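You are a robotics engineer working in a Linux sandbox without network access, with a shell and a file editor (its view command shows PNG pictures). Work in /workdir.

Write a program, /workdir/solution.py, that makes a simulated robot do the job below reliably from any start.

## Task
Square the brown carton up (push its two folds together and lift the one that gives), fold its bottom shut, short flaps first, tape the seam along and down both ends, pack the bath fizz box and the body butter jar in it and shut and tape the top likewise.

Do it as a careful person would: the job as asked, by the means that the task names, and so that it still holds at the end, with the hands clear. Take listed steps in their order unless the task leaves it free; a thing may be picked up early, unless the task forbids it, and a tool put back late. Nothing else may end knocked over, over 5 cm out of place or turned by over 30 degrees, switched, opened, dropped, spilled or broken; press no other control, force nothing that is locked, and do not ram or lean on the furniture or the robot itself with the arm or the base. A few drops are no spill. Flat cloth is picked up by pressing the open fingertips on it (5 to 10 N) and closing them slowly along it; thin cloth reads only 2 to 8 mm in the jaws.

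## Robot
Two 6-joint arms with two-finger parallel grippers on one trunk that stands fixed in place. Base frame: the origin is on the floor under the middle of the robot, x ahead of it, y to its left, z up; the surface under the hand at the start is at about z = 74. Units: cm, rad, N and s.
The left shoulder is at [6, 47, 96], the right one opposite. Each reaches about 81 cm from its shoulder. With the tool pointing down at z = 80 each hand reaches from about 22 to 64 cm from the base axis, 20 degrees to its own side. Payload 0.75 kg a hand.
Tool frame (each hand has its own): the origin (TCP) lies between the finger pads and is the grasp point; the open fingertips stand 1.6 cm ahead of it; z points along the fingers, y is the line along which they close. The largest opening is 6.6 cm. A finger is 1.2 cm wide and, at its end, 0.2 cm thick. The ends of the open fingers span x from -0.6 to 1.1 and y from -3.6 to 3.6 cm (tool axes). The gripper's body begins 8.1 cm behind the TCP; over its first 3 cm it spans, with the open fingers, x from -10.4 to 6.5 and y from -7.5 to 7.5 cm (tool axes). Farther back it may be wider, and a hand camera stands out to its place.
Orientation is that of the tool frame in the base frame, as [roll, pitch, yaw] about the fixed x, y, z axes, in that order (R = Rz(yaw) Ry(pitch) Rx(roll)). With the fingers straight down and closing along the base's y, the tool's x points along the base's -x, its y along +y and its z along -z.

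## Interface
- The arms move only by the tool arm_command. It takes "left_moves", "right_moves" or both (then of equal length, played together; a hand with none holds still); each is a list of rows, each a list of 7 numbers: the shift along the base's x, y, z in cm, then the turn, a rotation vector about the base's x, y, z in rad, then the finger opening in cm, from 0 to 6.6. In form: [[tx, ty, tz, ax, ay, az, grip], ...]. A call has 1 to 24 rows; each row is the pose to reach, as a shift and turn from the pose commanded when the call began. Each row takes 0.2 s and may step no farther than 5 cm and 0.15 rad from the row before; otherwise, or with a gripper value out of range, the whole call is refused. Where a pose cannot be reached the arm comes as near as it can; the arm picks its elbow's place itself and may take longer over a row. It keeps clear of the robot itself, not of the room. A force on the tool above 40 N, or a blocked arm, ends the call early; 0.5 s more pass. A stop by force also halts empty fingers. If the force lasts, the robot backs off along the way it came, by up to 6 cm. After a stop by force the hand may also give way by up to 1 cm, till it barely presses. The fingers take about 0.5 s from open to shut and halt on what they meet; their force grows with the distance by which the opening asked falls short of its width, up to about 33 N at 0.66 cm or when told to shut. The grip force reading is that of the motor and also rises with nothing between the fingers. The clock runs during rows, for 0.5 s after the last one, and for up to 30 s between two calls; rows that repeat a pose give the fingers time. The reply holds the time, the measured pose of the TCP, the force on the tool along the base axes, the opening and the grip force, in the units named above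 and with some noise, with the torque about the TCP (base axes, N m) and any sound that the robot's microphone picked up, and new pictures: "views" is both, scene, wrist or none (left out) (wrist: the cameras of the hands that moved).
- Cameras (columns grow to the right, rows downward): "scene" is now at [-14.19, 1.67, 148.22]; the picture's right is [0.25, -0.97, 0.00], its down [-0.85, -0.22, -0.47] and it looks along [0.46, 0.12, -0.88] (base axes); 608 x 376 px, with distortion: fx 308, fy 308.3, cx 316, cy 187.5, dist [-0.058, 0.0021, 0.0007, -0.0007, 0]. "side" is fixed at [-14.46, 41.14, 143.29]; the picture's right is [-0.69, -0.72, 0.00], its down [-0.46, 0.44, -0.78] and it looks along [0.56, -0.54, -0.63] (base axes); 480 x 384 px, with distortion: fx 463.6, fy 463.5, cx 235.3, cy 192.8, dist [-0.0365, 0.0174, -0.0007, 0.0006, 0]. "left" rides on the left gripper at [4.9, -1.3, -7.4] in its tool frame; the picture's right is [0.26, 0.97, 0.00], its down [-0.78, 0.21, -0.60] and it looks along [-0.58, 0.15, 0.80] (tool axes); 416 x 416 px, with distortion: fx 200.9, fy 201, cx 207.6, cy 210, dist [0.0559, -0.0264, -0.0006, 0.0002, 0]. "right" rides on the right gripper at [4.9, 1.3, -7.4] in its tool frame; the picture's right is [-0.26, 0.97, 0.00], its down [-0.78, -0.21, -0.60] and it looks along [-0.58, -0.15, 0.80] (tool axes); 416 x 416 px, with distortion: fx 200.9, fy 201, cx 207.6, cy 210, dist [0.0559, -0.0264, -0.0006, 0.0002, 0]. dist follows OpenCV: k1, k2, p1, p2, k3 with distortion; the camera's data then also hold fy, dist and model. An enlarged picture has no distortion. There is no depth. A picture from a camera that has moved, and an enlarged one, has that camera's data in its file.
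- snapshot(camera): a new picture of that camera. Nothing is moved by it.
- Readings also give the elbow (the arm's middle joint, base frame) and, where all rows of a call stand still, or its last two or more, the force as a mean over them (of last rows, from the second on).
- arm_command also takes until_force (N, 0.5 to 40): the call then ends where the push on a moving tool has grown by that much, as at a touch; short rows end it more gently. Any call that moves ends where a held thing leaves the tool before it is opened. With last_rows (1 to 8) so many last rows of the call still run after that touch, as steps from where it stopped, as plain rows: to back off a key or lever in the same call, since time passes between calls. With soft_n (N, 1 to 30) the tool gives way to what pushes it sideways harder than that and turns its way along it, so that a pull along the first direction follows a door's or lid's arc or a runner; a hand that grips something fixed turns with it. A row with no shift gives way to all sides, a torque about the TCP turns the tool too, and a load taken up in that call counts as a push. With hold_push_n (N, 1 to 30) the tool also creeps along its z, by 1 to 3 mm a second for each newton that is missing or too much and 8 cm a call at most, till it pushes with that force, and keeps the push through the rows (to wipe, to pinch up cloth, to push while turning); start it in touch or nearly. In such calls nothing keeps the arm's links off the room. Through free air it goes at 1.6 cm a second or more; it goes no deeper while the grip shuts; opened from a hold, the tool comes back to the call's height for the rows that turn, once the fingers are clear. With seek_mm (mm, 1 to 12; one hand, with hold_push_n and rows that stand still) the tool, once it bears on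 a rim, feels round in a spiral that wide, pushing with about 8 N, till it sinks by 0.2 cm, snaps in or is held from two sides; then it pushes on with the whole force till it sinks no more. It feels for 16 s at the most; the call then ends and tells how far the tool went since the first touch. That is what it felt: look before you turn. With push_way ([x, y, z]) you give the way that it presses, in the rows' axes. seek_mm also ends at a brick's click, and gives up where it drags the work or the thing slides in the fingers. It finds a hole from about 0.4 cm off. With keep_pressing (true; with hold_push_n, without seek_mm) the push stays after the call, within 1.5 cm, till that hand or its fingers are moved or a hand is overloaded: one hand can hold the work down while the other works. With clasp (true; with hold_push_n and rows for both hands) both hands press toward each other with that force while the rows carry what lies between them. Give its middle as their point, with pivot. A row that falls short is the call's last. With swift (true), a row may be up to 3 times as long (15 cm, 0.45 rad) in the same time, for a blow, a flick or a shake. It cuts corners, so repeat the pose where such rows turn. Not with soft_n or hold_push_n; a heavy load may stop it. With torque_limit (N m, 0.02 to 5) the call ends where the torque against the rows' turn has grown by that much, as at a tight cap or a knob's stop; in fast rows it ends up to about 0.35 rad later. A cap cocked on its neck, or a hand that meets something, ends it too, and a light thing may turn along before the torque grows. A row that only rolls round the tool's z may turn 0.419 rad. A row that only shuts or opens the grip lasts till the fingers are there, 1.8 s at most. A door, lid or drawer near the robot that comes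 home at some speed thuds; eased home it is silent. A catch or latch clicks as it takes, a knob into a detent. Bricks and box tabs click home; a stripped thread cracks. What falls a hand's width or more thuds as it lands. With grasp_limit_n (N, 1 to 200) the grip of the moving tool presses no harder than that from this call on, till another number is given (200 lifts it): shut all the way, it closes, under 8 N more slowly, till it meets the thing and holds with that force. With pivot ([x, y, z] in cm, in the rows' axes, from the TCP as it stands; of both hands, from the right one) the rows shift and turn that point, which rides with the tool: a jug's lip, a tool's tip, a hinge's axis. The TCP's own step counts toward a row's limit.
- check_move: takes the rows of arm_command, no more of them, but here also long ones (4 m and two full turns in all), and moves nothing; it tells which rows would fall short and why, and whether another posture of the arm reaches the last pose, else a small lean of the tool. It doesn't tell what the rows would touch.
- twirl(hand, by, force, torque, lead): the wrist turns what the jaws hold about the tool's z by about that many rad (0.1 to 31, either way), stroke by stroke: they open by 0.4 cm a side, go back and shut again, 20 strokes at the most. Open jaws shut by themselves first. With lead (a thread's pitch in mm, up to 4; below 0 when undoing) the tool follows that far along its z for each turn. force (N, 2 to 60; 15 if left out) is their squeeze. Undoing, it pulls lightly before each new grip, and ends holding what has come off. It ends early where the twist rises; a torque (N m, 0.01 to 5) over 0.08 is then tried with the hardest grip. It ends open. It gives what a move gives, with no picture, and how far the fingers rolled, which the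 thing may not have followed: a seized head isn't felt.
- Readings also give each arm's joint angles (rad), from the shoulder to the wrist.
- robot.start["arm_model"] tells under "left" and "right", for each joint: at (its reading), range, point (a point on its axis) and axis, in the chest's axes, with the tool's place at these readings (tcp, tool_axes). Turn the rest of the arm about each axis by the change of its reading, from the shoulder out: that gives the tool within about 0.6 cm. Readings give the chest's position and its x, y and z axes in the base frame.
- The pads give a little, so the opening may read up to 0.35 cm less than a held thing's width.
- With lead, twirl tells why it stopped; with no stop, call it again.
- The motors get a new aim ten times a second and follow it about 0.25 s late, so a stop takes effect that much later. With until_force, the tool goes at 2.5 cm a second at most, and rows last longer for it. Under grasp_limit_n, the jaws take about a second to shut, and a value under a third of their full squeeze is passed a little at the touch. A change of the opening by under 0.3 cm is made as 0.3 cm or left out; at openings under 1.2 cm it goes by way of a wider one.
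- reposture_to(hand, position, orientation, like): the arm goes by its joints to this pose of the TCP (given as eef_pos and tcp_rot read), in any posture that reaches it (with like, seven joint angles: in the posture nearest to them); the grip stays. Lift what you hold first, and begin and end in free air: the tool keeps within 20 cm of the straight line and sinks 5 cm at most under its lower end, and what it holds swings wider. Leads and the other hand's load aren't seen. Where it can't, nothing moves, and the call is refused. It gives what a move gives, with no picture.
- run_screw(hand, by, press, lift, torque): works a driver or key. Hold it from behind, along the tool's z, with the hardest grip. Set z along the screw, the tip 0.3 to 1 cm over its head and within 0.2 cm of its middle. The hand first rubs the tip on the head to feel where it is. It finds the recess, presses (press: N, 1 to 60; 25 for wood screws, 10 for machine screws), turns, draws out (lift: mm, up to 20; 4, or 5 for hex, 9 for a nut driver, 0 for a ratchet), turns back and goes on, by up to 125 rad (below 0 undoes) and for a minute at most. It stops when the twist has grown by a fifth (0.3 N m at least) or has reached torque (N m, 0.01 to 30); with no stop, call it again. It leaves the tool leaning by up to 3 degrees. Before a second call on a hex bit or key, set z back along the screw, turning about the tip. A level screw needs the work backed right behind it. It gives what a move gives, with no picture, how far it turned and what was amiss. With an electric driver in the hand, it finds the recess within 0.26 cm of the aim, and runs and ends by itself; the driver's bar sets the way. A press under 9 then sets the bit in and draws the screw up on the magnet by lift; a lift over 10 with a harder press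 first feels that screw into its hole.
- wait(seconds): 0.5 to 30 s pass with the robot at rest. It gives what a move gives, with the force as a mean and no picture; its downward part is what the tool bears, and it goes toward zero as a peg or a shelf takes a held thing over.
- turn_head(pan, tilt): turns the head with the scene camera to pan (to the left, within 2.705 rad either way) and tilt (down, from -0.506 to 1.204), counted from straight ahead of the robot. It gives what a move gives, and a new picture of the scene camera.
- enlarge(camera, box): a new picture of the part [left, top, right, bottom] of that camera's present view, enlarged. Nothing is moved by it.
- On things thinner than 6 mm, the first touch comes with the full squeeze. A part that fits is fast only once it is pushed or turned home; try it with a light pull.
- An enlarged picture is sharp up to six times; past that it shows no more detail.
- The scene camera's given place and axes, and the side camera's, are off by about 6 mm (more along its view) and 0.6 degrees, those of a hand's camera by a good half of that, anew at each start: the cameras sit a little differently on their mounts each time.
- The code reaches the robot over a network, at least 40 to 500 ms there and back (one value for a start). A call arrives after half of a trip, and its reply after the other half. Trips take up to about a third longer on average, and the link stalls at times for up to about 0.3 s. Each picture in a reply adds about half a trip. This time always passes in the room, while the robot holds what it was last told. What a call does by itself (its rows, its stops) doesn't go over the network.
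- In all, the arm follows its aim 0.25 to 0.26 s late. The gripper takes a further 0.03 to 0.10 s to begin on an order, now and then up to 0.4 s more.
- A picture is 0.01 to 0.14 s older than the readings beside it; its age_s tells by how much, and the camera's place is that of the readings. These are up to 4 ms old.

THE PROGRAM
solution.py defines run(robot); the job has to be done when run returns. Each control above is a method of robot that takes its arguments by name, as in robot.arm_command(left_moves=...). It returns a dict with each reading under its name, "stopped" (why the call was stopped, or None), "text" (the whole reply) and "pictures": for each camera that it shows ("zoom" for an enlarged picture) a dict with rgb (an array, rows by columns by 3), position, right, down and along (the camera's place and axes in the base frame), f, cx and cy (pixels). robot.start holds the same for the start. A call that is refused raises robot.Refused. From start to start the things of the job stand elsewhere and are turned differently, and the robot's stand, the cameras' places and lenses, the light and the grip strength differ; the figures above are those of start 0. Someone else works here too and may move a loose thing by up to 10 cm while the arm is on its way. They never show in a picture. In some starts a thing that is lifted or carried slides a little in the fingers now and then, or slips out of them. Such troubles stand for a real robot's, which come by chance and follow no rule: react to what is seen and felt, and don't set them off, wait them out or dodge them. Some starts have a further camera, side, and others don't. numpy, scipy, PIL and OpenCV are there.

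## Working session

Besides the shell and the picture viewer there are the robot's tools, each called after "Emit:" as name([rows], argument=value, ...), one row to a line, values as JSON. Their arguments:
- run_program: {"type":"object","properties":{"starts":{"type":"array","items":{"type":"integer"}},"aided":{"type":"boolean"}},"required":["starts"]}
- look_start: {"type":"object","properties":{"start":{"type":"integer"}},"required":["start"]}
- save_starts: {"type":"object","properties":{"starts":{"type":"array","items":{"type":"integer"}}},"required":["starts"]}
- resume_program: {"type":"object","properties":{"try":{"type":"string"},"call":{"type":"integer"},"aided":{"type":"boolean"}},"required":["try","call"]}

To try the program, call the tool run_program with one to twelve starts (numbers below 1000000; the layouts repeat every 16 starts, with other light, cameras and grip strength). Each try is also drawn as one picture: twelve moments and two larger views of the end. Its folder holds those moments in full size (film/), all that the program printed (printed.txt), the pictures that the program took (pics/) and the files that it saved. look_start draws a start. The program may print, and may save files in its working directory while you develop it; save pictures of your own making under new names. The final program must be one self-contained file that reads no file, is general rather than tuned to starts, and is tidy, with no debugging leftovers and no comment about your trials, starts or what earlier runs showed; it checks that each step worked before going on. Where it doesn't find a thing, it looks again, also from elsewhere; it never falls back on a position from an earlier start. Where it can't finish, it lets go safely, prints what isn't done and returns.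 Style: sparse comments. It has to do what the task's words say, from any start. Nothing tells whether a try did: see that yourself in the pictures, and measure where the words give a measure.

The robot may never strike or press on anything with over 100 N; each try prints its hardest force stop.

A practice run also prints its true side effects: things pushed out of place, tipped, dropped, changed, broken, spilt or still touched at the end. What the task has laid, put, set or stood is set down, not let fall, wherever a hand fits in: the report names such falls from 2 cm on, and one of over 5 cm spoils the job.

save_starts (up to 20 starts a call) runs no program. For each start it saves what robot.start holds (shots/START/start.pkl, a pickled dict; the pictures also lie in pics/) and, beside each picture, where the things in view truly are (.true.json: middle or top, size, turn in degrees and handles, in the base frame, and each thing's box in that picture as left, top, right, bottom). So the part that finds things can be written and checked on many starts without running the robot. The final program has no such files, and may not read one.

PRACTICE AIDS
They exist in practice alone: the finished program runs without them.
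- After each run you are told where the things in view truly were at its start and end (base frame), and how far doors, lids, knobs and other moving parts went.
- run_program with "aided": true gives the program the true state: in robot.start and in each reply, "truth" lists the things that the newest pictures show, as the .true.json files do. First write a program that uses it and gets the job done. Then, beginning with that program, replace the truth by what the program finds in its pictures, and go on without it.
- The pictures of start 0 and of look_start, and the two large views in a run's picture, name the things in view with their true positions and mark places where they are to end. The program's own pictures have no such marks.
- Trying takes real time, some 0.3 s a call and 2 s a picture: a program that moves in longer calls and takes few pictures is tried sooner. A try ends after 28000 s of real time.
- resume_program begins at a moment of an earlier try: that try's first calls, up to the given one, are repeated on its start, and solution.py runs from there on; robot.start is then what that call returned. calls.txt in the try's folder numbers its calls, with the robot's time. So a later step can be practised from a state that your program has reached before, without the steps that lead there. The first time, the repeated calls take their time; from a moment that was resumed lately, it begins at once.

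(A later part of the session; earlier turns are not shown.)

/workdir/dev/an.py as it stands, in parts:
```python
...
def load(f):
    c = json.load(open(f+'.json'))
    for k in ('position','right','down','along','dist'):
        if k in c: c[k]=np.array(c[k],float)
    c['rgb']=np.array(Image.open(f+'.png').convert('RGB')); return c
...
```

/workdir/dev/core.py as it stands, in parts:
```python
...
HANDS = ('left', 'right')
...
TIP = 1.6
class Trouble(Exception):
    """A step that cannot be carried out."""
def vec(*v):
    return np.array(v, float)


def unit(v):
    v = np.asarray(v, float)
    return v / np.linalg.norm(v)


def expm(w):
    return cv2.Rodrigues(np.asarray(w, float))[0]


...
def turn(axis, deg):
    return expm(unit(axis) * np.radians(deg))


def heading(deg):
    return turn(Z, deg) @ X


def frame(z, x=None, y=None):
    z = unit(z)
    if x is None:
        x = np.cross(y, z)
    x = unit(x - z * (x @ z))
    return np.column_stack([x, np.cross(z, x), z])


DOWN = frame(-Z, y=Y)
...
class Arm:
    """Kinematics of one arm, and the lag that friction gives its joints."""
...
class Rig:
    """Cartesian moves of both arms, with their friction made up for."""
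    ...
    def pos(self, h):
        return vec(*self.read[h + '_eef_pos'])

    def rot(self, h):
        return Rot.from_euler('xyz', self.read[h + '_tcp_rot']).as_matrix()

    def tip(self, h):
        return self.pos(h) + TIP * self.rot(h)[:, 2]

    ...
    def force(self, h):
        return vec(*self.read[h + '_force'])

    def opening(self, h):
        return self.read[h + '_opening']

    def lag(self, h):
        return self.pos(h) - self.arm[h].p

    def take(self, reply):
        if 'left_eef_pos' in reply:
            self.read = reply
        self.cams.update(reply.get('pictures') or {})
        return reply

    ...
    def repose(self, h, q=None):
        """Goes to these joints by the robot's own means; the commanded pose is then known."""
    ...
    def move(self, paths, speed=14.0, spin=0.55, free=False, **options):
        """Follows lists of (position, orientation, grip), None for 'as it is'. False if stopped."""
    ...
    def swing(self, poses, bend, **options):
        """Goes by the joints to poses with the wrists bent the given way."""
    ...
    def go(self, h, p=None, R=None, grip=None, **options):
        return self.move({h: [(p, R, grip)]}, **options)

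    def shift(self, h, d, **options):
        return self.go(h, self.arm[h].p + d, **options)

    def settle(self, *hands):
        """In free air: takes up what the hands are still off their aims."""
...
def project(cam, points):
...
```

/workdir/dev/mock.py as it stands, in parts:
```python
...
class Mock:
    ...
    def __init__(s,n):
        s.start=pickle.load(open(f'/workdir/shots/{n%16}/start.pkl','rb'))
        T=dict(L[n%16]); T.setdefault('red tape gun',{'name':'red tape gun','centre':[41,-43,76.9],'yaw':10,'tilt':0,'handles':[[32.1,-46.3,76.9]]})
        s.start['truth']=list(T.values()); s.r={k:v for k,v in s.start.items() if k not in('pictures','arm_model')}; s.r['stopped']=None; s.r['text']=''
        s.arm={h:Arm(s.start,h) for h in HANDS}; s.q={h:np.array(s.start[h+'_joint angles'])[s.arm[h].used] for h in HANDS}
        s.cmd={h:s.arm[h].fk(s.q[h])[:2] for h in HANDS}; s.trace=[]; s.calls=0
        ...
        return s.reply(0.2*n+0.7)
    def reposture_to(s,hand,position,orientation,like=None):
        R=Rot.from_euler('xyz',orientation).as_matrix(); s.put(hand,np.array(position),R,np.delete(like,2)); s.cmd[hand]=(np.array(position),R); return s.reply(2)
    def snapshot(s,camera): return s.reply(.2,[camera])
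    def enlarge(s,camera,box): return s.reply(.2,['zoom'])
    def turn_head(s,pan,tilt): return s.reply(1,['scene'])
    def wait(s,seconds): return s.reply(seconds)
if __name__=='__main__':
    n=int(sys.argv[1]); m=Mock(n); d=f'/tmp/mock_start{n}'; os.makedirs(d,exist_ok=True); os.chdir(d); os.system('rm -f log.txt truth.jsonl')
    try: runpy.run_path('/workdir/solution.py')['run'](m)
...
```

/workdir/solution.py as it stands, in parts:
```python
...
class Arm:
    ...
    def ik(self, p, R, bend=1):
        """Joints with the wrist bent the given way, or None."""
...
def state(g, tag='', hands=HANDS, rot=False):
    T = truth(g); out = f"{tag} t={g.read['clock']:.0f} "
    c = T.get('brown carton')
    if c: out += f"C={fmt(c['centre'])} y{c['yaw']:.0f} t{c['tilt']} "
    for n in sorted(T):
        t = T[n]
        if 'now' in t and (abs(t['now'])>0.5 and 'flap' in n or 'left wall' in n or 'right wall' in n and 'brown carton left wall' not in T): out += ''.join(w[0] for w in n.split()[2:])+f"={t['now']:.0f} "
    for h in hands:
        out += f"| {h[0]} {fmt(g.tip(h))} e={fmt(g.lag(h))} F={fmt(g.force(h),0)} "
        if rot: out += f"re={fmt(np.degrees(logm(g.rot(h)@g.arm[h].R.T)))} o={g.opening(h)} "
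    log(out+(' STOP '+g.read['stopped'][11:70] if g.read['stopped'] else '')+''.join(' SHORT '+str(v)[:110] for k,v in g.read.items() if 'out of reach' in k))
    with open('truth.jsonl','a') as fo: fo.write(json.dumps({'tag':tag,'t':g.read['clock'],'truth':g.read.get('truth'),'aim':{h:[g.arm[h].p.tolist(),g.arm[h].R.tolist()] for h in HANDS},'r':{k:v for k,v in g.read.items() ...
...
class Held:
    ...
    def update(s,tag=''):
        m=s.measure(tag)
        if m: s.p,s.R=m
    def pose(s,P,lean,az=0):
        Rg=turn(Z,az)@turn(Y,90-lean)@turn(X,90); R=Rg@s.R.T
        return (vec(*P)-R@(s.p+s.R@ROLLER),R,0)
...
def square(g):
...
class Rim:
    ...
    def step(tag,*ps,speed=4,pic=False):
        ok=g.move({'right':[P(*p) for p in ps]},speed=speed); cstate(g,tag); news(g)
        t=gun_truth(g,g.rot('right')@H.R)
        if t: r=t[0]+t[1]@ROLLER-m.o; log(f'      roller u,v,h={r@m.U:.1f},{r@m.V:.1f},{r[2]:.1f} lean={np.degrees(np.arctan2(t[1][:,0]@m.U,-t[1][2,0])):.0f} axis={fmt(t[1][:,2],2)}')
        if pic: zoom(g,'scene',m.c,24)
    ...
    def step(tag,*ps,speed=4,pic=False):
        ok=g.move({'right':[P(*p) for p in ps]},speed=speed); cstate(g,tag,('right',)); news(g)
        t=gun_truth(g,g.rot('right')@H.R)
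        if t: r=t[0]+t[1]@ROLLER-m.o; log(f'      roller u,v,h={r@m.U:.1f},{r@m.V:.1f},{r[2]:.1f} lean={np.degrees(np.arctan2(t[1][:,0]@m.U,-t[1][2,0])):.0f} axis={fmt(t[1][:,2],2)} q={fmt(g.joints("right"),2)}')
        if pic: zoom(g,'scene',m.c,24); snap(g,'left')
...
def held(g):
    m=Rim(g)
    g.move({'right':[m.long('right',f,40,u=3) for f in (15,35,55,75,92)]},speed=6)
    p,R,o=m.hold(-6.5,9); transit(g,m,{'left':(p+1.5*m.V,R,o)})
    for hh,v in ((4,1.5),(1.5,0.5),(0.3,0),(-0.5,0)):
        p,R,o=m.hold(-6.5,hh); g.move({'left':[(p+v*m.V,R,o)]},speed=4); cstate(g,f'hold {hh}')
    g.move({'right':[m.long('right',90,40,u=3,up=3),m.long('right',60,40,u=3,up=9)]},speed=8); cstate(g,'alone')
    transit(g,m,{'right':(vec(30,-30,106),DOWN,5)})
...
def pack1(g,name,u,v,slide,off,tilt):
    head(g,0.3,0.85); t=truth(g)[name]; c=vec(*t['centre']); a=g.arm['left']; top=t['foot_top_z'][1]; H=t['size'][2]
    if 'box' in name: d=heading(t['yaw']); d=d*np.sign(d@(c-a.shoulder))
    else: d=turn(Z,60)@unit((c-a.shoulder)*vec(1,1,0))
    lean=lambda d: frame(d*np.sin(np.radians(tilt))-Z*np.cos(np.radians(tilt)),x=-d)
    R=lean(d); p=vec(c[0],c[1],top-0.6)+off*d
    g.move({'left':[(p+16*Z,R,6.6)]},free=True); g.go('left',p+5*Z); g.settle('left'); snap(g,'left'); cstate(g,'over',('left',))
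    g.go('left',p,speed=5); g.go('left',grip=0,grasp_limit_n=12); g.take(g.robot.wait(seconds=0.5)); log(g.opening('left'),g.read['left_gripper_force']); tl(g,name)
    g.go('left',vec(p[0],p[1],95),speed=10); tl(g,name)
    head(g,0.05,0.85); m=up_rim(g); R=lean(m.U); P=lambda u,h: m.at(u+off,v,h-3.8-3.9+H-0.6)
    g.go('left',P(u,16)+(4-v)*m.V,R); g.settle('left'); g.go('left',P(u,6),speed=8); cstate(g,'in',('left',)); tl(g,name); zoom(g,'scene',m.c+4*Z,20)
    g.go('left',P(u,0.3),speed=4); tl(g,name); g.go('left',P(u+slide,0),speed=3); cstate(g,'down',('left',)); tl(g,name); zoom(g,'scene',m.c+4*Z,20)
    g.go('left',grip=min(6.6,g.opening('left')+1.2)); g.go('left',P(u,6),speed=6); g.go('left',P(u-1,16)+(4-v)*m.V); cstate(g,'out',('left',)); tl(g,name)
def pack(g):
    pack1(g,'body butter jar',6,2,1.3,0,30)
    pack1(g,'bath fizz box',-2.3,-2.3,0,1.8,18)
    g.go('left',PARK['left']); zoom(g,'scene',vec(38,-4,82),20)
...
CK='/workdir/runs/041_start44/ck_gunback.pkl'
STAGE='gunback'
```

```bash
cd /workdir && df -h . | tail -1 && cat > dev/things.py <<'EOF'


TABLE = 74.0
SIDE = {'left': 1, 'right': -1}
LYING, BOTTOM_UP, TOP_UP = 0, 90, 270
ROLLER = vec(23.5, -3.4, 0)


def wrap(deg, period=360):
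    return (deg + period / 2) % period - period / 2


def bearing(v):
    return np.degrees(np.arctan2(v[1], v[0]))


@dataclass
class Flat:
    """The flat carton; yaw points from the short panel on top to the long one."""
    mid: np.ndarray
    yaw: float


@dataclass
class Carton:
    """The opened carton. Flaps are the upper left, right, far and near one; 90 is shut."""
    mid: np.ndarray
    yaw: float
    roll: float
    skew: float = 0.0
    flaps: tuple = (0, 0, 0, 0)

    @property
    def U(self):
        return heading(self.yaw)

    @property
    def V(self):
        return heading(self.yaw + 90)

    def at(self, u, v, h):
        """A point along, across and above the middle of the rim."""
        return self.mid + u * self.U + v * self.V + (h + (15.8 if self.roll == BOTTOM_UP else 8.4)) * Z


@dataclass
class Good:
    """A thing to pack: the middle of its top, the heading of its length, and its height."""
    top: np.ndarray
    yaw: float
    height: float
EOF
cat > dev/job.py <<'EOF'


BEND = {'left': 1, 'right': -1}
PARK = {'left': (vec(28, 20, 107), DOWN, 6.6),
        'right': (vec(28, -29, 107), frame(turn(X, 20) @ -Z, x=X), 6.6)}
ASIDE = (vec(24, -50, 108), *PARK['right'][1:])


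def tip_at(p, R, grip=None):
    return p - TIP * R[:, 2], R, grip


def raised(pose, by):
    return pose[0] + by * Z, *pose[1:]


def inward(h, yaw, tilt):
    """A hand that leans away from the middle, with its small camera outside."""
    return turn(Z, yaw) @ frame(turn(X, -SIDE[h] * tilt) @ -Z, x=SIDE[h] * Y)


def swept(angle, r, off):
    """Inward and upward place of a point r along a flap and `off` outside it."""
    a = np.radians(angle)
    return r * np.sin(a) - off * np.cos(a), r * np.cos(a) + off * np.sin(a)


def on_long_flap(c, h, angle, tilt, r=5.6, off=0.4, u=0.0):
    side = SIDE[h]
    inside, up = swept(angle, r, off)
    return tip_at(c.at(u, side * (7.7 - inside), 0.4 + up), frame(turn(c.U, -side * tilt) @ -Z, x=-side * c.V), 0)


def on_end(c, h, u, v, up, opening=6.6):
    """Fingers spread along the carton, with the one nearer to the robot at u, v, up."""
    side = SIDE[h]
    M = turn(c.U, -12 if h == 'left' else 24) @ turn(c.V, -side * 25)
    return tip_at(c.at(u, v, up) + M @ c.U * opening / 2, frame(M @ -Z, x=M @ c.V * -side), opening)


def on_far_flap(c, angle):
    inside, up = swept(angle, np.interp(angle, (30, 100), (5.9, 4.6)), 0.3)
    inside += np.interp(angle, (0, 15, 45, 75), (0, 0.8, 0.8, 0))
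    return on_end(c, 'right', 10.68 - inside, -0.5, up, np.interp(angle, (15, 60), (1, 5.6)))


def on_near_flap(c, angle):
    inside, up = swept(angle, 5.9, 0.3)
    return on_end(c, 'left', inside - 10.68, np.interp(angle, (0, 60), (0.5, 2.5)), up)


def on_last_flap(c, angle, r=None):
    """The open left hand ends with a fingertip on each long flap."""
    inside, up = swept(angle, r or np.interp(angle, (-50, 30, 90), (6.2, 5.6, 4.3)), 0.3)
    M = turn(c.U, -np.interp(angle, (-60, 0, 75), (32, 20, 0))) @ turn(c.V, -np.interp(angle, (0, 80), (0, 30)))
    return tip_at(c.at(-6.5, 7.7 - inside, 0.4 + up) - 3.3 * M @ c.V, frame(M @ -Z, x=M @ -c.U), 6.6)


class Job:
    def __init__(self, robot):
        self.rig = Rig(robot)
        self.eyes = Eyes(self.rig)
        self.carton = None
        self.span = None
        self.held = None

    def path(self, h, *poses, **options):
        return self.rig.move({h: poses}, **options)

    def both(self, *steps, **options):
        return self.rig.move({h: [step[h] for step in steps] for h in steps[0]}, **options)

    def fly(self, poses):
        return self.both(poses, free=True, speed=20, spin=0.65)

    def pause(self, seconds):
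        self.rig.take(self.rig.robot.wait(seconds=seconds))

    def park(self, *hands):
        self.fly({h: PARK[h] for h in hands or HANDS})

    def pinch(self, across):
        """How far the two hands are held apart against their aims."""
        return (self.rig.lag('left') - self.rig.lag('right')) @ across

    def look(self, flaps=None):
        guess = replace(self.carton, flaps=flaps) if flaps else self.carton
        self.carton = self.eyes.carton(guess)
        return self.carton

    def survey(self):
        for h in HANDS:
            self.rig.repose(h)
        self.rig.swing({'right': ASIDE}, -1, speed=20, spin=0.65)
        self.park('left')
        self.eyes.calibrate()
        box, jar, (p, R) = self.eyes.good('box'), self.eyes.good('jar'), self.eyes.gun()
        goods = min(jar.top[1] - 2.9, box.top[1] - np.abs(heading(box.yaw))[:2] @ (2.4, 6.3))
        self.span = (p + R @ vec(12.9, 2.6, 0))[1] + 5.4, goods

    def drag(self, flat, goal, angle):
        """Slides and turns the flat carton under two fingertips."""
        across = heading(90 - angle / 2)
        reach = 1 / np.max(np.abs(turn(Z, -flat.yaw) @ across)[:2] / (13, 8.5))

        def hands(k, z):
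            mid, arm = flat.mid + (goal - flat.mid) * k, turn(Z, angle * k) @ across * reach
            return {h: tip_at(mid + s * arm + z * Z, inward(h, 0, 22), 0) for h, s in SIDE.items()}

        self.fly(hands(0, 18))
        self.both(hands(0, 3.5))
        self.both(hands(0, 0.3), speed=4)
        self.both(*[hands(k, 0.3) for k in np.linspace(0, 1, 7)[1:]], speed=7)
        self.both(hands(1, 3), speed=6)
        self.both(hands(1, 18), speed=20)
        self.park()

    def arrange(self):
        """Brings the flat carton between the hands, with a fold toward each."""
        right, left = self.span
        low, high = right + 20.5, left - 30
        goal = vec(35, min(max(low, -10), high) if low < high else (low + high) / 2, TABLE)
        middle = vec(38.5, (left + right) / 2, TABLE)
        for _ in range(6):
            flat = self.eyes.flat()
            angle = wrap(-90 - flat.yaw)
            if abs(angle) < 7 and np.all(np.abs(flat.mid - goal)[:2] < (3, 1.5)):
                return flat
            if abs(angle) > 35 and np.linalg.norm(flat.mid - middle) > 3:
                self.drag(flat, middle, 0)
            else:
                self.drag(flat, goal if abs(angle) < 110 else middle, np.clip(angle, -100, 100))
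        raise Trouble('the flat carton does not slide into place')

    def open_up(self, flat, push):
        """Pushes the folds together, lifts the right one and bends the carton past square."""
        rig, yaw = self.rig, flat.yaw + 90
        V = heading(yaw + 90)

        def folds(y, left, right):
            return {h: tip_at(flat.mid + SIDE[h] * y * V + z * Z, inward(h, yaw, 22), 0)
                    for h, z in zip(HANDS, (left, right))}

        self.fly(folds(20, 18, 18))
        self.both(folds(20, 2, 2))
        rig.settle(*HANDS)
        self.both(folds(20, -0.5, -0.5), speed=2)
        left, right = (rig.tip(h)[2] - TABLE + up for h, up in zip(HANDS, (0.1, 0.4)))
        self.both(folds(19.8, left + 0.5, right + 0.5), folds(18.8, left, right), speed=3)
        for y in np.arange(17.6, 15, -0.3):
            self.both(folds(y, left, right), speed=2)
            if self.pinch(V) > push:
                break
        self.both(folds(y, left, right + 1.2), folds(y - 0.15, left, right + 3.2), speed=2)
        self.both(folds(y - 0.5, left, right + 3.4), speed=2)

        def corners(corner, rise, tilts, squeeze=0.0):
            r, s = np.radians([rise, corner - rise])
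            long, short = 21 * (V * np.cos(r) + Z * np.sin(r)), 15 * (Z * np.sin(s) - V * np.cos(s))
            foot = flat.mid + V * (0.5 - (long + short) @ V / 2) + 0.35 * Z
            L, R = (inward(h, yaw, t) for h, t in zip(HANDS, tilts))
            return {'left': tip_at(foot + long + (0.1 - squeeze) * V + L @ vec(0.4, 0, 0.8) * min(1, rise / 15), L),
                    'right': tip_at(foot + short + squeeze * V + R @ vec(0.35, 0, 0.7 * min(1, (corner - rise) / 20)), R)}

        self.both(corners(25, 0, (22, 22), 0.5), speed=4)
        self.both(corners(40, 8, (22, 22), 0.25), corners(60, 20, (25, 22)), speed=5)
        self.both(corners(75, 28, (28, 22)), corners(90, 37, (32, 24)), corners(105, 46, (36, 26)), speed=5)
        self.both(corners(120, 56, (40, 30)), corners(133, 66, (40, 34)), speed=5)
        self.pause(10)
        self.both(corners(120, 68, (38, 40)), corners(108, 72, (34, 46)), corners(100, 78, (30, 50)),
                  corners(97, 85, (30, 52)), corners(95, 91, (30, 52)), speed=5)
        self.both({'left': (rig.arm['left'].p + 6 * V, None, None),
                   'right': (rig.arm['right'].p - 4 * V + 2 * Z, None, None)}, speed=4)
        self.both({'left': (rig.arm['left'].p + 3 * V + 8 * Z, None, None),
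                   'right': (rig.arm['right'].p - 3 * V + 22 * Z, None, None)}, speed=20)
        self.park()
        return Carton(flat.mid + 1.5 * V, yaw, LYING, 15)

    def square_up(self):
        for push in (1.4, 2.0, 2.6, 1.7):
            self.carton = self.eyes.carton(self.open_up(self.arrange(), push))
            if self.carton:
                return
        raise Trouble('the carton does not open')

    def roll_over(self, goal, grasp, thumb, lean):
        """Clasps the long walls, the left fingertips as a pivot, and turns the carton to the goal."""
        rig, start = self.rig, self.look()
        angle = goal.roll - start.roll
        outline = np.array([(u, 0, z) for u in (-11.9 if start.roll == LYING else -4.5, 11.9) for z in (-10.85, 10.85)])

        def hands(k, lift, gap, skew=0.0):
            A = turn(Z, start.yaw + (goal.yaw - start.yaw) * k)
            Q = A @ turn(Y, start.roll + angle * k)
            mid = start.mid + (goal.mid - start.mid) * k + (lift - (outline @ Q[2]).min()) * Z + Q @ grasp
            poses = {}
            for h, x, grip in (('left', -Z, 0), ('right', A @ turn(Y, thumb + angle * k) @ Z, 6.6)):
                out, t = SIDE[h] * A @ Y, np.radians(np.interp(k, (0, 0.1, 0.85, 1), lean[h]))
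                poses[h] = tip_at(mid + out * (7.87 + gap + 0.6 * abs(np.sin(t))) + SIDE[h] * skew / 2 * A @ X,
                                  frame(x * np.sin(t) - out * np.cos(t), x=x), grip)
            return poses

        above = hands(0, 14, 7)
        rig.swing({'left': above['left']}, -1, speed=20, spin=0.65)
        self.fly({'right': above['right']})
        self.both(hands(0, 0, 3.5))
        rig.settle(*HANDS)
        self.both(hands(0, 0, 0.5), speed=4)
        for gap in np.arange(-0.8, -3, -0.3):
            self.both(hands(0, 0, gap), speed=2)
            if self.pinch(start.V) > 2.0:
                break
        self.both(hands(0, 3, gap), speed=4)
        for ks in np.linspace(0, 1, angle // 10 + 1)[1:].reshape(-1, 3):
            self.both(*[hands(k, 3, gap) for k in ks], speed=8)
        self.both(hands(1, 0.3, gap), speed=3)
        self.carton, skew = goal, 0.0
        for _ in range(4 if start.roll == LYING else 0):
            if abs(self.look().skew) < 1.2:
                break
            skew += np.radians(self.carton.skew) * 15
            self.both(hands(1, 0.3, gap, skew), speed=2)
        self.both(hands(1, -0.1, gap, skew), hands(1, -0.1, 3, skew), speed=3)
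        self.both(hands(1, 16, 7), speed=20)
        rig.swing({'left': PARK['left']}, 1, speed=20, spin=0.65)
        self.park('right')
        self.look()

    def stand_up(self):
        self.roll_over(Carton(vec(32.5, -6, TABLE), -14, BOTTOM_UP), vec(-1, 0, 1), 90,
                       {'left': (25, 25, 25, 25), 'right': (0, 0, 10, 10)})

    def turn_over(self):
        goal = Carton(vec(38, np.clip(self.span[1] - 14, -6, -3), TABLE), -15, TOP_UP)
        self.roll_over(goal, vec(1, 0, 0), 17, {'left': (30, 25, 25, 48), 'right': (-12, -9, 15, 20)})

    def splay(self):
        """Bends the long flaps outward, so that they stay out of the way."""
        c = self.look()

        def hands(angle, up=0.0):
            return {h: raised(on_long_flap(c, h, angle, 22, off=-0.6), up) for h in HANDS}

        self.fly(hands(20, 9))
        self.both(hands(20))
        self.rig.settle(*HANDS)
        self.both(*map(hands, range(0, -106, -15)), speed=7)
        self.both(hands(-80), hands(-50, 1), hands(-50, 9), speed=12)
        self.park()
        self.look((-50, -50, 0, 0))

    def fold(self):
        """Shuts the short flaps, then the long ones, and keeps them down with the left hand."""
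        rig, c = self.rig, self.look()
        ready = {'left': on_end(c, 'left', -13, -0.5, 0.3), 'right': on_end(c, 'right', 12.7, -0.5, 5.9, 1)}
        self.fly({'left': on_end(c, 'left', -13, 3, 13), 'right': on_end(c, 'right', 12.7, -4, 12, 1)})
        self.both(ready)
        rig.settle(*HANDS)
        self.path('left', on_end(c, 'left', -11, -0.5, 0), speed=4)
        self.path('right', *[on_far_flap(c, a) for a in (0, 15, 30, 45, 60, 75, 90, 100)], speed=5)
        self.path('left', on_end(c, 'left', -11.8, -0.5, 1), on_end(c, 'left', -11.8, 0.5, 5.9), speed=8)
        self.path('left', *[on_near_flap(c, a) for a in range(0, 91, 15)], speed=5)
        self.path('left', *[on_end(c, 'left', u, 2.5, up) for u, up in ((-3.6, -0.9), (-2.4, -2), (-1.4, -3))], speed=4)
        self.path('right', on_end(c, 'right', 7, -1, 3, 5.6), on_end(c, 'right', 9, -6, 10, 5.6), speed=8)
        self.path('right', raised(on_long_flap(c, 'right', -70, 40, r=11, u=3), 6))
        c = self.look((-50, -50, 93, 103))
        self.path('right', on_long_flap(c, 'right', -85, 40, r=9.5, u=3))
        rig.settle('right')
        self.path('right', *[on_long_flap(c, 'right', a, 40, u=3) for a in range(-75, 91, 15)], speed=6)
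        self.path('left', on_end(c, 'left', -2, 2.5, 0), on_end(c, 'left', -3, 4, 9), speed=8)
        self.fly({'left': raised(on_last_flap(c, -62, r=10), 6)})
        c = self.look((-50, 85, 90, 90))
        self.path('left', on_last_flap(c, -75, r=9.5))
        self.path('left', *[on_last_flap(c, a) for a in range(-75, 91, 15)], speed=6)
        self.path('left', raised(on_last_flap(c, 90), -1), speed=3)
        self.path('right', raised(on_long_flap(c, 'right', 90, 40, u=3), 3),
                  raised(on_long_flap(c, 'right', 60, 40, u=3), 10), speed=10)
        self.fly({'right': ASIDE})
        self.look((90, 90, 90, 90))

    def gauge(self):
        """Measures how the gun sits in the right hand."""
        p, R = self.rig.pos('right'), self.rig.rot('right')
        seen = self.eyes.gun((p + R @ self.held[0], R @ self.held[1]))
        self.held = R.T @ (seen[0] - p), R.T @ seen[1]

    def take_gun(self):
        rig = self.rig
        origin, G = self.eyes.gun()
        grasp = (origin + G @ vec(4.3, 0, -0.2), G @ frame(turn(X, 12) @ -Z, x=X), 6.0)
        self.fly({'right': raised(grasp, 18)})
        self.path('right', raised(grasp, 6))
        rig.settle('right')
        self.path('right', grasp, speed=6)
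        rig.go('right', grip=0)
        self.pause(0.5)
        self.gun_place = grasp
        sag = turn(X, 180) @ turn(Y, 14)
        self.held = vec(0, 0, 1.4) - sag @ vec(4.3, 0, -1.7), sag
        rig.shift('right', 8 * Z, speed=6)
        rig.shift('right', vec(-3, 0, 16), speed=10)
        self.gauge()

    def return_gun(self):
        p, R, _ = self.gun_place
        self.fly({'right': (p + vec(-3, 0, 28), R, 0)})
        self.rig.go('right', p + 8 * Z)
        self.rig.go('right', p + 0.2 * Z, speed=4)
        self.rig.go('right', grip=6.6)
        self.rig.shift('right', 14 * Z)
        self.park()

    def tape(self):
        """Runs the gun up the far end, along the seam and down the near end, and cuts the tape."""
        rig, c = self.rig, self.look()

        def roller(u, up, lean, v=0.0):
            R = turn(Z, c.yaw) @ turn(Y, 90 - lean) @ turn(X, 90) @ self.held[1].T
            return c.at(u, v, up) - R @ (self.held[0] + self.held[1] @ ROLLER), R, 0

        def run(*points, speed=3):
            return self.path('right', *[roller(*point) for point in points], speed=speed)

        def steady(u, up):
            return tip_at(c.at(u, 5.3, up), turn(c.U, -40) @ frame(turn(c.V, 5) @ -Z, x=-c.U), 0)

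        clear = 98 - c.at(0, 0, 0)[2]
        rig.shift('right', 6 * Z)
        self.fly({'right': roller(12, clear, 0, -20)})
        run((14.5, 4, -10, -12), (14.5, -4.5, -10), speed=10)
        rig.settle('right')
        self.gauge()
        run((13.5, -4.5, -10), (9.5, -4.5, -10))
        run((9.5, -2, -10), (10.3, 0.3, -10))
        run((10.5, 0.9, -10), (9.5, 0.9, -8), speed=2)
        run((2, 0.8, 0), speed=4)
        rig.shift('left', 3 * Z, speed=6)
        self.path('left', tip_at(c.at(-6, 3, 4), frame(turn(c.V, -10) @ -Z, x=-c.U), 0), steady(-5, 4), steady(1, 3))
        self.path('left', steady(1, -0.8), speed=4)
        run((-9, 0.8, 5), (-11, 1, 3), (-13, 1.2, 3), speed=4)
        run((-14, 1.5, 25), (-15, 2, 53), speed=4)
        self.gauge()
        run((-13.2, 0.6, 53))
        self.gauge()
        run((-13, 0.6, 53), (-10.6, 0.2, 53), speed=2)
        run((-10.6, -2, 53))
        run((-10.6, -4, 53))
        run((-11.3, -4.5, 40))
        run((-14, -3, 36))
        run((-15, 4, 35), speed=6)
        self.path('left', steady(1, 3), raised(steady(1, 3), 6))
        self.park('left')
        run((0, clear - 5, 30), (4, clear, 0, -18), speed=14)
        self.gauge()

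    def pack(self, name, tilt, off, u, v, slide):
        """Sets a thing down in the carton with the left hand, which leans back by `tilt`."""
        rig = self.rig
        c, good = self.look(), self.eyes.good(name)
        away = unit((good.top - rig.arm['left'].shoulder) * (1, 1, 0))
        d = turn(Z, 60) @ away if name == 'jar' else heading(good.yaw) * np.sign(heading(good.yaw) @ away)

        def leaning(way):
            return frame(way * np.sin(np.radians(tilt)) - Z * np.cos(np.radians(tilt)), x=-way)

        p = good.top - 0.6 * Z + off * d
        self.fly({'left': (p + 16 * Z, leaning(d), 6.6)})
        rig.go('left', p + 5 * Z)
        rig.settle('left')
        self.eyes.wrist(name)
        rig.go('left', p, speed=5)
        rig.go('left', grip=0, grasp_limit_n=12)
        self.pause(0.5)
        rig.go('left', vec(p[0], p[1], 95), speed=10)

        def inside(du, dv, up):
            return c.at(u + off + du, v + dv, up - 8.3 + good.height), leaning(c.U), None

        self.path('left', inside(0, 4 - v, 16))
        rig.settle('left')
        self.path('left', inside(0, 0, 6), speed=8)
        self.path('left', inside(0, 0, 0.3), inside(slide, 0, 0), speed=4)
        rig.go('left', grip=min(6.6, rig.opening('left') + 1.2), grasp_limit_n=200)
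        self.path('left', inside(0, 0, 6), speed=6)
        self.path('left', inside(-1, 4 - v, 16))
        self.park('left')

    def pack_box(self):
        self.pack('box', 18, 1.8, -2.4, -2.3, -0.8)

    def pack_jar(self):
        self.pack('jar', 30, 0, 6.3, 2, 0.3)


STEPS = ['survey', 'square_up', 'stand_up', 'splay', 'fold', 'take_gun', 'tape', 'return_gun', 'turn_over',
         'splay', 'pack_box', 'pack_jar', 'fold', 'take_gun', 'tape', 'return_gun']
EOF
sed -i '1i from dataclasses import dataclass, replace\n' dev/core.py
cat > dev/hooks.py <<'EOF'

import json, pickle, os, sys, re, traceback
np.set_printoptions(precision=2, suppress=True, linewidth=160)
MOCK='mock' in os.getcwd()
def log(*a):
    with open('log.txt','a') as f: print(*a, file=f)
def truth(g): return {t['name']:t for t in g.read.get('truth') or []}
def fmt(v,d=1): return ','.join(f'{x:.{d}f}' for x in v)
WALLS=('front','right','back','left')
def parts_model(c,R,th,fl):
    d=vec(np.cos(th),0,np.sin(th)); n=vec(-np.sin(th),0,np.cos(th)); out={}
    for w,mid,inw,h in(('front',-7.525*d,Z,4.3),('back',7.525*d,-Z,4.3),('right',10.5*X,n,3.9),('left',-10.5*X,-n,3.9)):
        m=mid-0.175*inw
        out['brown carton'+('' if w=='front' else f' {w} wall'),'centre']=m
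        for e,s in(('top',1),('bottom',-1)):
            f=np.radians(fl.get((w,e),0)); p=m+s*h*Y
            out[f'brown carton {w} {e} flap','pivot']=p; out[f'brown carton {w} {e} flap','centre']=p+3.8*(s*Y*np.cos(f)+inw*np.sin(f))
    return {k:c+R@v for k,v in out.items()}
class CT: pass
def carton_truth(T):
    fl={(w,e):T[f'brown carton {w} {e} flap']['now'] for w in WALLS for e in('top','bottom') if f'brown carton {w} {e} flap' in T}
    ths=[T[f'brown carton {w} wall']['now'] if w!='back' else 180-T['brown carton back wall']['now'] for w in WALLS[1:] if f'brown carton {w} wall' in T]
    best=None
    for th in ([np.mean(ths)] if ths else range(0,136,1)):
        M=parts_model(np.zeros(3),np.eye(3),np.radians(th),fl); K=[k for k in M if k[0] in T and k[1] in T[k[0]]]
        if len(K)<3: return None
        A=np.array([M[k] for k in K]); B=np.array([T[k[0]][k[1]] for k in K]); a,b=A.mean(0),B.mean(0)
        r,e=Rot.align_vectors(B-b,A-a)
        if best is None or e<best[0]: best=(e,th,r.as_matrix(),b-r.as_matrix()@a)
    t=CT(); t.err,t.th,t.R,t.c=best; t.fl=fl; return t
def true_carton(T):
    t=carton_truth(T)
    if t is None: return None
    top=t.R[:,1]; mid=vec(t.c[0],t.c[1],TABLE)
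    if abs(top[2])<0.7: return Carton(mid,bearing(top),LYING,90-t.th)
    U=t.R[:,0]*np.sign(t.R[0,0]); V=np.cross(Z,U); e='top' if top[2]>0 else 'bottom'
    short=t.R@vec(np.cos(np.radians(t.th)),0,np.sin(np.radians(t.th))); s=np.sign(short@V)
    order=(('back','front') if s>0 else ('front','back'))+(('right','left') if t.R[0,0]>0 else ('left','right'))
    return Carton(mid,bearing(U),TOP_UP if top[2]>0 else BOTTOM_UP,wrap(bearing(short*s)-bearing(V)),tuple(t.fl.get((w,e),np.nan) for w in order))
def gun_truth(T,R0):
    from scipy.optimize import least_squares
    t=T.get('red tape gun')
    if not t: return None
    c,o=vec(*t['centre']),vec(*t['handles'][0])
    def res(w):
        R=expm(w)@R0; dy=(np.arctan2(R[1,0],R[0,0])-np.radians(t['yaw'])+np.pi)%(2*np.pi)-np.pi
        return np.r_[(R@vec(9.34,1.70,0)-(c-o))/0.05, dy*np.hypot(*R[:2,0])/0.006, (np.arccos(np.clip(R[2,2],-1,1))-np.radians(t['tilt']))/0.006, w/0.2]
    R=expm(least_squares(res,np.zeros(3)).x)@R0
    return (o+c-R@vec(9.34,1.70,0))/2, R
JOB=[None]
def caller():
    f=sys._getframe(2); names=[]
    while f:
        if f.f_code.co_name not in('move','path','both','fly','go','shift','run','swing','<lambda>','park','logged','look','gauge','view') and f.f_locals.get('self') is not None and not names:
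            if isinstance(f.f_locals['self'],Job): return f'{f.f_code.co_name}:{f.f_lineno-getattr(Job,f.f_code.co_name,f).__code__.co_firstlineno if hasattr(Job,f.f_code.co_name) else 0}'
        f=f.f_back
    return '?'
def cstate(g,tag='',hands=HANDS):
    T=truth(g); t=carton_truth(T); out=f"{tag} t={g.read['clock']:.0f} "; job=JOB[0]; c=None
    if t:
        c=true_carton(T); out+=f"c={fmt(t.c)} y{c.yaw:.0f} th={t.th:.0f} "
        tilt=np.degrees(np.arcsin(np.clip(t.R[2,1],-1,1)))
        if c.roll==LYING: out+=f"e1z={t.R[2,0]:.2f} "
        else: out+='F['+' '.join('-' if np.isnan(f) else f'{f:.0f}' for f in c.flaps)+'] '
        if 1.5<abs(tilt)<88.5: out+=f'pitch={tilt:.0f} '
    for h in hands:
        p=g.tip(h)
        if c and c.roll!=LYING: p=(p-c.at(0,0,0))@np.column_stack([c.U,c.V,Z])
        out+=f"| {h[0]} {fmt(p)} e={fmt(g.lag(h))} F={fmt(g.force(h),0)} "
        if g.arm[h].grip==0 and g.opening(h)>0.3: out+=f'o={g.opening(h):.1f} '
    if job and job.held and g.opening('right')>1 and g.arm['right'].grip==0:
        m=gun_truth(T,g.rot('right')@job.held[1])
        if m and c:
            F=np.column_stack([c.U,c.V,Z]); est=g.pos('right')+g.rot('right')@(job.held[0]+job.held[1]@ROLLER); r=m[0]+m[1]@ROLLER
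            out+=f"| roller {fmt((r-c.at(0,0,0))@F)} d={fmt((r-est)@F)} lean={np.degrees(np.arctan2(m[1][:,0]@c.U,-m[1][2,0])):.0f} ax={fmt(m[1][:,2]@F,2)} "
    if 'pack' in tag:
        for n in('bath fizz box','body butter jar'):
            if n in T and c: out+=f"| {n[-3:]} {fmt((vec(*T[n]['centre'])-c.at(0,0,0))@np.column_stack([c.U,c.V,Z]))} t{T[n]['tilt']} "
    log(out+(' STOP '+g.read['stopped'][11:90] if g.read['stopped'] else '')+''.join(' SHORT '+str(v)[:110] for k,v in g.read.items() if 'out of reach' in k)+''.join(f' {k}={v}' for k,v in g.read.items() if k=='heard'))
    with open('truth.jsonl','a') as fo: fo.write(json.dumps({'tag':tag,'t':g.read['clock'],'truth':g.read.get('truth'),'aim':{h:[g.arm[h].p.tolist(),g.arm[h].R.tolist()] for h in HANDS},'r':{k:v for k,v in g.read.items() if k not in('pictures','truth','arm_model','text')}})+'\n')
_move=Rig.move
def logged(self,paths,*a,**k):
    ok=_move(self,paths,*a,**k); cstate(self,caller(),tuple(paths)); return ok
Rig.move=logged
def plain(o):
    if isinstance(o,(Carton,Flat,Good)): return ('@'+type(o).__name__,dict(o.__dict__))
    return o
def unplain(o):
    if isinstance(o,tuple) and len(o)==2 and isinstance(o[0],str) and o[0][:1]=='@': return globals()[o[0][1:]](**o[1])
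    return o
def record(g,kind,cam,**more):
    n=len([f for f in os.listdir('.') if f.startswith('look_')])
    cv2.imwrite(f'img_{n:03d}.png',cam['rgb'][...,::-1])
    pickle.dump({'kind':kind,'tag':caller(),'cam':{k:v for k,v in cam.items() if k!='rgb'},'truth':truth(g),'read':{k:v for k,v in g.read.items() if k not in('pictures','truth','arm_model','text')},**{k:plain(v) for k,v in more.items()}},open(f'look_{n:03d}.pkl','wb'))
def save_ck(job,name):
    g=job.rig; g.take(g.robot.wait(seconds=0.5))
    pickle.dump({'arm':{h:dict(g.arm[h].__dict__) for h in HANDS},'cams':g.cams,'read':g.read,'job':{k:plain(v) for k,v in job.__dict__.items() if k not in('rig','eyes')},'eyes':{k:plain(v) for k,v in job.eyes.__dict__.items() if k!='rig'}},open(f'ck_{name}.pkl','wb'))
    log(f"CK {name} {g.read['clock']}")
def load_ck(robot,path):
    d=pickle.load(open(path,'rb')); g=Rig.__new__(Rig); g.robot=robot; g.read=robot.start if 'left_eef_pos' in robot.start and not MOCK else d['read']; g.cams=d['cams']; g.arm={}
    for h in HANDS:
        g.arm[h]=Arm.__new__(Arm); g.arm[h].__dict__.update(d['arm'][h])
        if MOCK: robot.q[h]=g.arm[h].q; robot.cmd[h]=g.arm[h].sent
    job=Job.__new__(Job); job.rig=g; job.eyes=Eyes(g); job.__dict__.update({k:unplain(v) for k,v in d['job'].items()}); job.eyes.__dict__.update({k:unplain(v) for k,v in d['eyes'].items()})
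    return job
def run(robot):
    job=load_ck(robot,CK) if CK else Job(robot); JOB[0]=job
    for i,name in enumerate(STEPS):
        if i<=STAGE or i>LAST: continue
        log(f'== {i} {name}')
        try: getattr(job,name)()
        except Exception as e:
            log('FAILED',traceback.format_exc()[-900:]); print('FAILED in',name,repr(e)[:150])
            if MOCK: raise
            return
        save_ck(job,str(i))
EOF
cat > dev/stub.py <<'EOF'


class Eyes:
    def __init__(self,rig): self.rig=rig
    def view(self,P,half,kind,**more):
        g=self.rig; c=g.cams['scene']; H,W=c['rgb'].shape[:2]
        u,v=project(c,P); hw=half*c['f']/((P-c['position'])@c['along'])
        box=[int(max(0,u-hw)),int(max(0,v-hw)),int(min(W,u+hw)),int(min(H,v+hw))]
        z=g.take(g.robot.enlarge(camera='scene',box=box))['pictures']['zoom']; record(g,kind,z,**more); return truth(g)
    def head(self,pan,tilt):
        g=self.rig; g.take(g.robot.turn_head(pan=pan,tilt=tilt)); record(g,'scene',g.cams['scene'],pan=pan,tilt=tilt)
    def calibrate(self):
        for pan,tilt in((0.7,1.2),(-0.7,1.2),(0,1.2),(0,0.85)): self.head(pan,tilt)
        self.start=truth(self.rig); self.moved=None
    def flat(self):
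        g=self.rig; g.take(g.robot.snapshot(camera='scene')); record(g,'scene',g.cams['scene'])
        if MOCK:
            t=self.start['brown carton']; f=Flat(vec(*t['centre'][:2],TABLE)+7.5*heading(t['yaw']),t['yaw'])
            if self.moved: f=Flat(*self.moved)
            return f
        t=carton_truth(truth(g)); t=carton_truth(self.view(t.c,25,'flat'))
        return Flat(vec(*t.c[:2],TABLE),bearing(t.R[:,0]))
    def carton(self,guess):
        T=self.view(guess.mid+(11 if guess.roll!=TOP_UP else 8)*Z,21,'carton',guess=guess)
        if MOCK: return replace(guess,skew=0)
        c=true_carton(T)
        if c.roll==LYING and c.skew>60: return None
        return c
    def gun(self,guess=None):
        g=self.rig
        if guess is None:
            if not MOCK: g.take(g.robot.snapshot(camera='scene')); record(g,'scene',g.cams['scene'])
            t=truth(g).get('red tape gun') or self.start['red tape gun']; guess=vec(*t['handles'][0]),turn(Z,t['yaw'])
        T=self.view(guess[0]+guess[1]@vec(9,1.5,0),19,'gun',guess=guess)
        return guess if MOCK else gun_truth(T,guess[1]) or guess
    def good(self,name):
        n={'box':'bath fizz box','jar':'body butter jar'}[name]; t=self.start[n]
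        t=self.view(vec(*t['centre']),13,name).get(n,t)
        return Good(vec(*t['centre'][:2],t['foot_top_z'][1]),t['yaw'],t['size'][2])
    def wrist(self,name):
        g=self.rig; g.take(g.robot.snapshot(camera='left')); record(g,'wrist_'+name,g.cams['left']); self.good(name)
EOF
cat > res.py <<'EOF'
#!/usr/bin/env python3
"""res.py FILES LAST [RUN STAGE] : builds solution.py, prints the call number to resume from"""
import sys,re,os,glob
src=''.join(open(f'/workdir/dev/{n}.py').read() for n in sys.argv[1].split(','))+f'\nLAST={sys.argv[2]}\n'
if len(sys.argv)>3:
    run=sys.argv[3]; d=f'/workdir/runs/{run}'
    t=float(re.search(rf'CK {sys.argv[4]} (\S+)',open(d+'/log.txt').read()).group(1))
    L=[l.split() for l in open(d+'/calls.txt') if l[0].isdigit()]
    k=min((l for l in L if 'wait' in l),key=lambda l:abs(float(l[1])-t)); print('resume',run,'call',k)
    src+=f"\nCK={d+'/ck_'+sys.argv[4]+'.pkl'!r}\nSTAGE={sys.argv[4]}\n"
else: src+="\nCK=None\nSTAGE=-1\n"
open('/workdir/solution.py','w').write(src)
EOF
cat >> dev/hooks.py <<'EOF'
if MOCK:
    _drag=Job.drag
    def drag(self,flat,goal,angle):
        _drag(self,flat,goal,angle); self.eyes.moved=(goal,flat.yaw+angle)
    Job.drag=drag
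EOF
sed -i "s/os.system('rm -f log.txt truth.jsonl')/os.system('rm -f *')/" dev/mock.py
./res.py core,things,stub,job,hooks 99 && python3 dev/mock.py 12
```

```text
/dev/vda        252G  2.1G   80G   3% /
MOCK jump right [ 23. -50. 108.] [-0.5  -0.54  2.03  0.31  1.8   2.68] [-0.45 -0.51  2.   -2.74 -1.68 -0.41]
MOCK jump right [ 28. -48. 107.] [-0.34 -0.43  2.01 -2.81 -1.65 -0.1 ] [-0.42 -0.47  2.02  0.33  1.72  2.87]
MOCK jump right [ 23. -50. 109.] [-0.51 -0.55  2.03  0.3   1.8   2.69] [-0.39 -0.5   2.   -2.82 -1.71 -0.48]
FAILED in tape Trouble('a wrist would have to flip over')
calls 142 clock 254
left qmin [ 0.43 -0.08  0.85 -1.91 -1.19 -1.24] qmax [1.37 0.76 2.   0.8  1.61 2.96]
right qmin [-0.51 -0.55  0.92 -2.98 -1.71 -2.35] qmax [1.15 0.69 2.66 2.25 1.8  2.87]
right near singular {141: np.float64(0.2)}Traceback (most recent call last):
  File "/workdir/dev/mock.py", line 37, in <module>
    try: runpy.run_path('/workdir/solution.py')['run'](m)
         ~~~~~~~~~~~~~~~~~~~~~~~~~~~~~~~~~~~~~~~~~~~~~^^^
  File "/workdir/solution.py", line 901, in run
    try: getattr(job,name)()
         ~~~~~~~~~~~~~~~~~^^
  File "/workdir/solution.py", line 735, in tape
    run((-14, 1.5, 25), (-15, 2, 53), speed=4)
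    ~~~^^^^^^^^^^^^^^^^^^^^^^^^^^^^^^^^^^^^^^^
  File "/workdir/solution.py", line 716, in run
    return self.path('right', *[roller(*point) for point in points], speed=speed)
           ~~~~~~~~~^^^^^^^^^^^^^^^^^^^^^^^^^^^^^^^^^^^^^^^^^^^^^^^^^^^^^^^^^^^^^
  File "/workdir/solution.py", line 462, in path
    return self.rig.move({h: poses}, **options)
           ~~~~~~~~~~~~~^^^^^^^^^^^^^^^^^^^^^^^
  File "/workdir/solution.py", line 873, in logged
    ok=_move(self,paths,*a,**k); cstate(self,caller(),tuple(paths)); return ok
  File "/workdir/solution.py", line 226, in move
    rows = self.plan(paths, min(speed, 20), min(spin, 0.65), free)
  File "/workdir/solution.py", line 215, in plan
    for row in self.stretch(dict(q), last, speed, spin, free):
               ~~~~~~~~~~~~^^^^^^^^^^^^^^^^^^^^^^^^^^^^^^^^^^
  File "/workdir/solution.py", line 204, in stretch
    raise Trouble('a wrist would have to flip over')
<run_path>.Trouble: a wrist would have to flip over
```

```bash
cd /workdir && cat > dev/qmap.py <<'EOF'
import runpy,pickle,sys,os,numpy as np
os.chdir('/tmp')
S=runpy.run_path('/workdir/solution.py'); globals().update(S)
st=pickle.load(open('/workdir/shots/12/start.pkl','rb')); a=Arm(st,'right')
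cx,cy,az,roll=map(float,sys.argv[1:5]); c=Carton(vec(cx,cy,74),az,roll)
for phi in map(float,sys.argv[5:]):
  sag=turn(X,180)@turn(Y,phi); held=vec(0,0,1.4)-sag@vec(4.3,0,-1.7),sag; print('phi',phi)
  for u,h in ((13,-4.5),(10,1),(0,1),(-11,1),(-14,1.5),(-10.6,-4)):
    o=f'{u:5} {h:4} '
    for lean in (-10,0,20,40,53,62):
        R=turn(Z,c.yaw)@turn(Y,90-lean)@turn(X,90)@held[1].T; p=c.at(u,0,h)-R@(held[0]+held[1]@ROLLER); q=a.ik(p,R,-1)
        o+=('       --         |' if q is None else f"{q[3]:4.1f} {q[4]:5.2f} {q[5]:4.1f} {np.linalg.norm(p-20*R[:,2]-a.shoulder):2.0f}|")
    print(o)
EOF
python3 dev/qmap.py 32.5 -6 -14 90 14 25;  python3 dev/qmap.py 38 -4 -15 270 14 25
```

```text
phi 14.0
   13 -4.5 -1.6 -0.93  1.4 47|-1.5 -0.84  1.2 44|-1.2 -0.66  0.6 38|-0.7 -0.61 -0.2 33|-0.3 -0.72 -0.7 30|-0.1 -0.85 -1.0 29|
   10    1 -1.6 -0.90  1.6 47|-1.6 -0.79  1.4 44|-1.4 -0.56  0.9 39|-0.7 -0.42 -0.1 34|-0.2 -0.51 -0.8 31| 0.0 -0.65 -1.1 29|
    0    1 -1.5 -0.73  1.4 40|-1.5 -0.60  1.3 38|-1.1 -0.32  0.6 35| 0.2 -0.34 -0.9 31| 0.5 -0.56 -1.3 30| 0.6 -0.73 -1.5 29|
  -11    1 -1.3 -0.48  1.3 35|-1.1 -0.31  1.0 34| 0.5 -0.20 -0.8 33| 1.0 -0.54 -1.6 32| 1.0 -0.75 -1.7 32| 1.0 -0.89 -1.8 32|
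  -14  1.5 -1.2 -0.39  1.3 34|-1.0 -0.22  0.9 34| 0.9 -0.25 -1.2 34| 1.1 -0.60 -1.7 34| 1.1 -0.80 -1.8 34| 1.1 -0.93 -1.9 34|
-10.6   -4 -1.0 -0.57  1.0 33|-0.8 -0.43  0.7 32| 0.2 -0.37 -0.6 30| 0.8 -0.65 -1.3 30| 0.9 -0.86 -1.5 31| 0.9 -0.99 -1.6 31|
phi 25.0
   13 -4.5 -1.9 -0.94  1.7 50|-1.9 -0.79  1.5 46|-1.6 -0.46  1.1 40|-0.5 -0.29 -0.3 34| 0.1 -0.50 -1.1 31| 0.3 -0.71 -1.3 30|
   10    1 -2.0 -0.95  1.9 50|-2.0 -0.80  1.8 47|-2.0 -0.44  1.5 41|-0.6 -0.09 -0.2 36| 0.5 -0.34 -1.4 32| 0.6 -0.56 -1.6 31|
    0    1 -1.9 -0.75  1.9 43|-2.0 -0.59  1.8 41|-2.3 -0.20  1.9 37| 1.3 -0.28 -2.0 34| 1.1 -0.56 -1.9 32| 1.1 -0.75 -1.9 31|
  -11    1 -1.9 -0.50  2.0 38|-2.2 -0.32  2.1 38| 2.2 -0.24 -2.5 36| 1.6 -0.61 -2.1 36| 1.4 -0.83 -2.0 36| 1.4 -0.97 -2.1 36|
  -14  1.5 -2.0 -0.42  2.1 38|-2.5 -0.26  2.4 37| 2.1 -0.34 -2.4 37| 1.6 -0.69 -2.1 37| 1.5 -0.90 -2.1 37| 1.4 -1.02 -2.1 38|
-10.6   -4 -1.6 -0.47  1.6 36|-1.7 -0.27  1.5 35| 1.4 -0.19 -1.7 33| 1.3 -0.62 -1.8 33| 1.3 -0.86 -1.8 34| 1.2 -1.01 -1.9 34|
phi 14.0
   13 -4.5 -1.5 -0.92  1.3 51|-1.4 -0.84  1.1 48|-1.1 -0.73  0.4 42|-0.6 -0.75 -0.3 37|-0.3 -0.88 -0.8 34|-0.2 -1.00 -1.0 34|
   10    1 -1.6 -0.89  1.4 50|-1.5 -0.80  1.2 47|-1.2 -0.63  0.6 41|-0.6 -0.61 -0.3 36|-0.3 -0.73 -0.8 33|-0.1 -0.86 -1.0 32|
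    0    1 -1.3 -0.77  1.2 43|-1.2 -0.67  1.0 40|-0.8 -0.51  0.3 36|-0.1 -0.58 -0.6 33| 0.2 -0.75 -1.0 31| 0.3 -0.90 -1.2 31|
  -11    1 -1.0 -0.62  1.0 36|-0.8 -0.51  0.7 35|-0.1 -0.43 -0.3 33| 0.5 -0.64 -1.1 32| 0.7 -0.83 -1.3 32| 0.7 -0.96 -1.5 33|
  -14  1.5 -0.9 -0.57  0.9 35|-0.7 -0.45  0.6 34| 0.2 -0.41 -0.5 33| 0.7 -0.65 -1.2 33| 0.8 -0.84 -1.4 33| 0.8 -0.96 -1.6 34|
-10.6   -4 -0.9 -0.72  0.8 36|-0.7 -0.64  0.5 34|-0.1 -0.60 -0.3 32| 0.4 -0.79 -0.9 31| 0.6 -0.96 -1.2 32| 0.6 -1.07 -1.4 33|
phi 25.0
   13 -4.5 -1.9 -0.91  1.7 53|-1.8 -0.76  1.4 49|-1.4 -0.49  0.7 43|-0.4 -0.47 -0.4 37|-0.0 -0.68 -1.0 34| 0.1 -0.86 -1.2 34|
   10    1 -1.9 -0.90  1.8 52|-1.9 -0.75  1.6 49|-1.6 -0.43  1.0 42|-0.4 -0.31 -0.4 37| 0.1 -0.52 -1.1 34| 0.3 -0.72 -1.3 33|
    0    1 -1.8 -0.73  1.6 45|-1.7 -0.57  1.5 43|-1.2 -0.23  0.7 38| 0.5 -0.35 -1.1 34| 0.7 -0.62 -1.4 33| 0.7 -0.81 -1.5 33|
  -11    1 -1.6 -0.51  1.5 39|-1.5 -0.33  1.3 38| 0.6 -0.13 -1.0 36| 1.1 -0.54 -1.6 35| 1.1 -0.79 -1.7 35| 1.1 -0.94 -1.8 35|
  -14  1.5 -1.5 -0.44  1.5 38|-1.5 -0.25  1.4 37| 1.1 -0.19 -1.4 36| 1.2 -0.59 -1.7 36| 1.2 -0.83 -1.8 36| 1.2 -0.97 -1.8 37|
-10.6   -4 -1.3 -0.54  1.2 38|-1.1 -0.38  0.9 36| 0.2 -0.29 -0.6 34| 0.9 -0.63 -1.3 33| 1.0 -0.86 -1.5 34| 1.0 -1.01 -1.6 35|
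```

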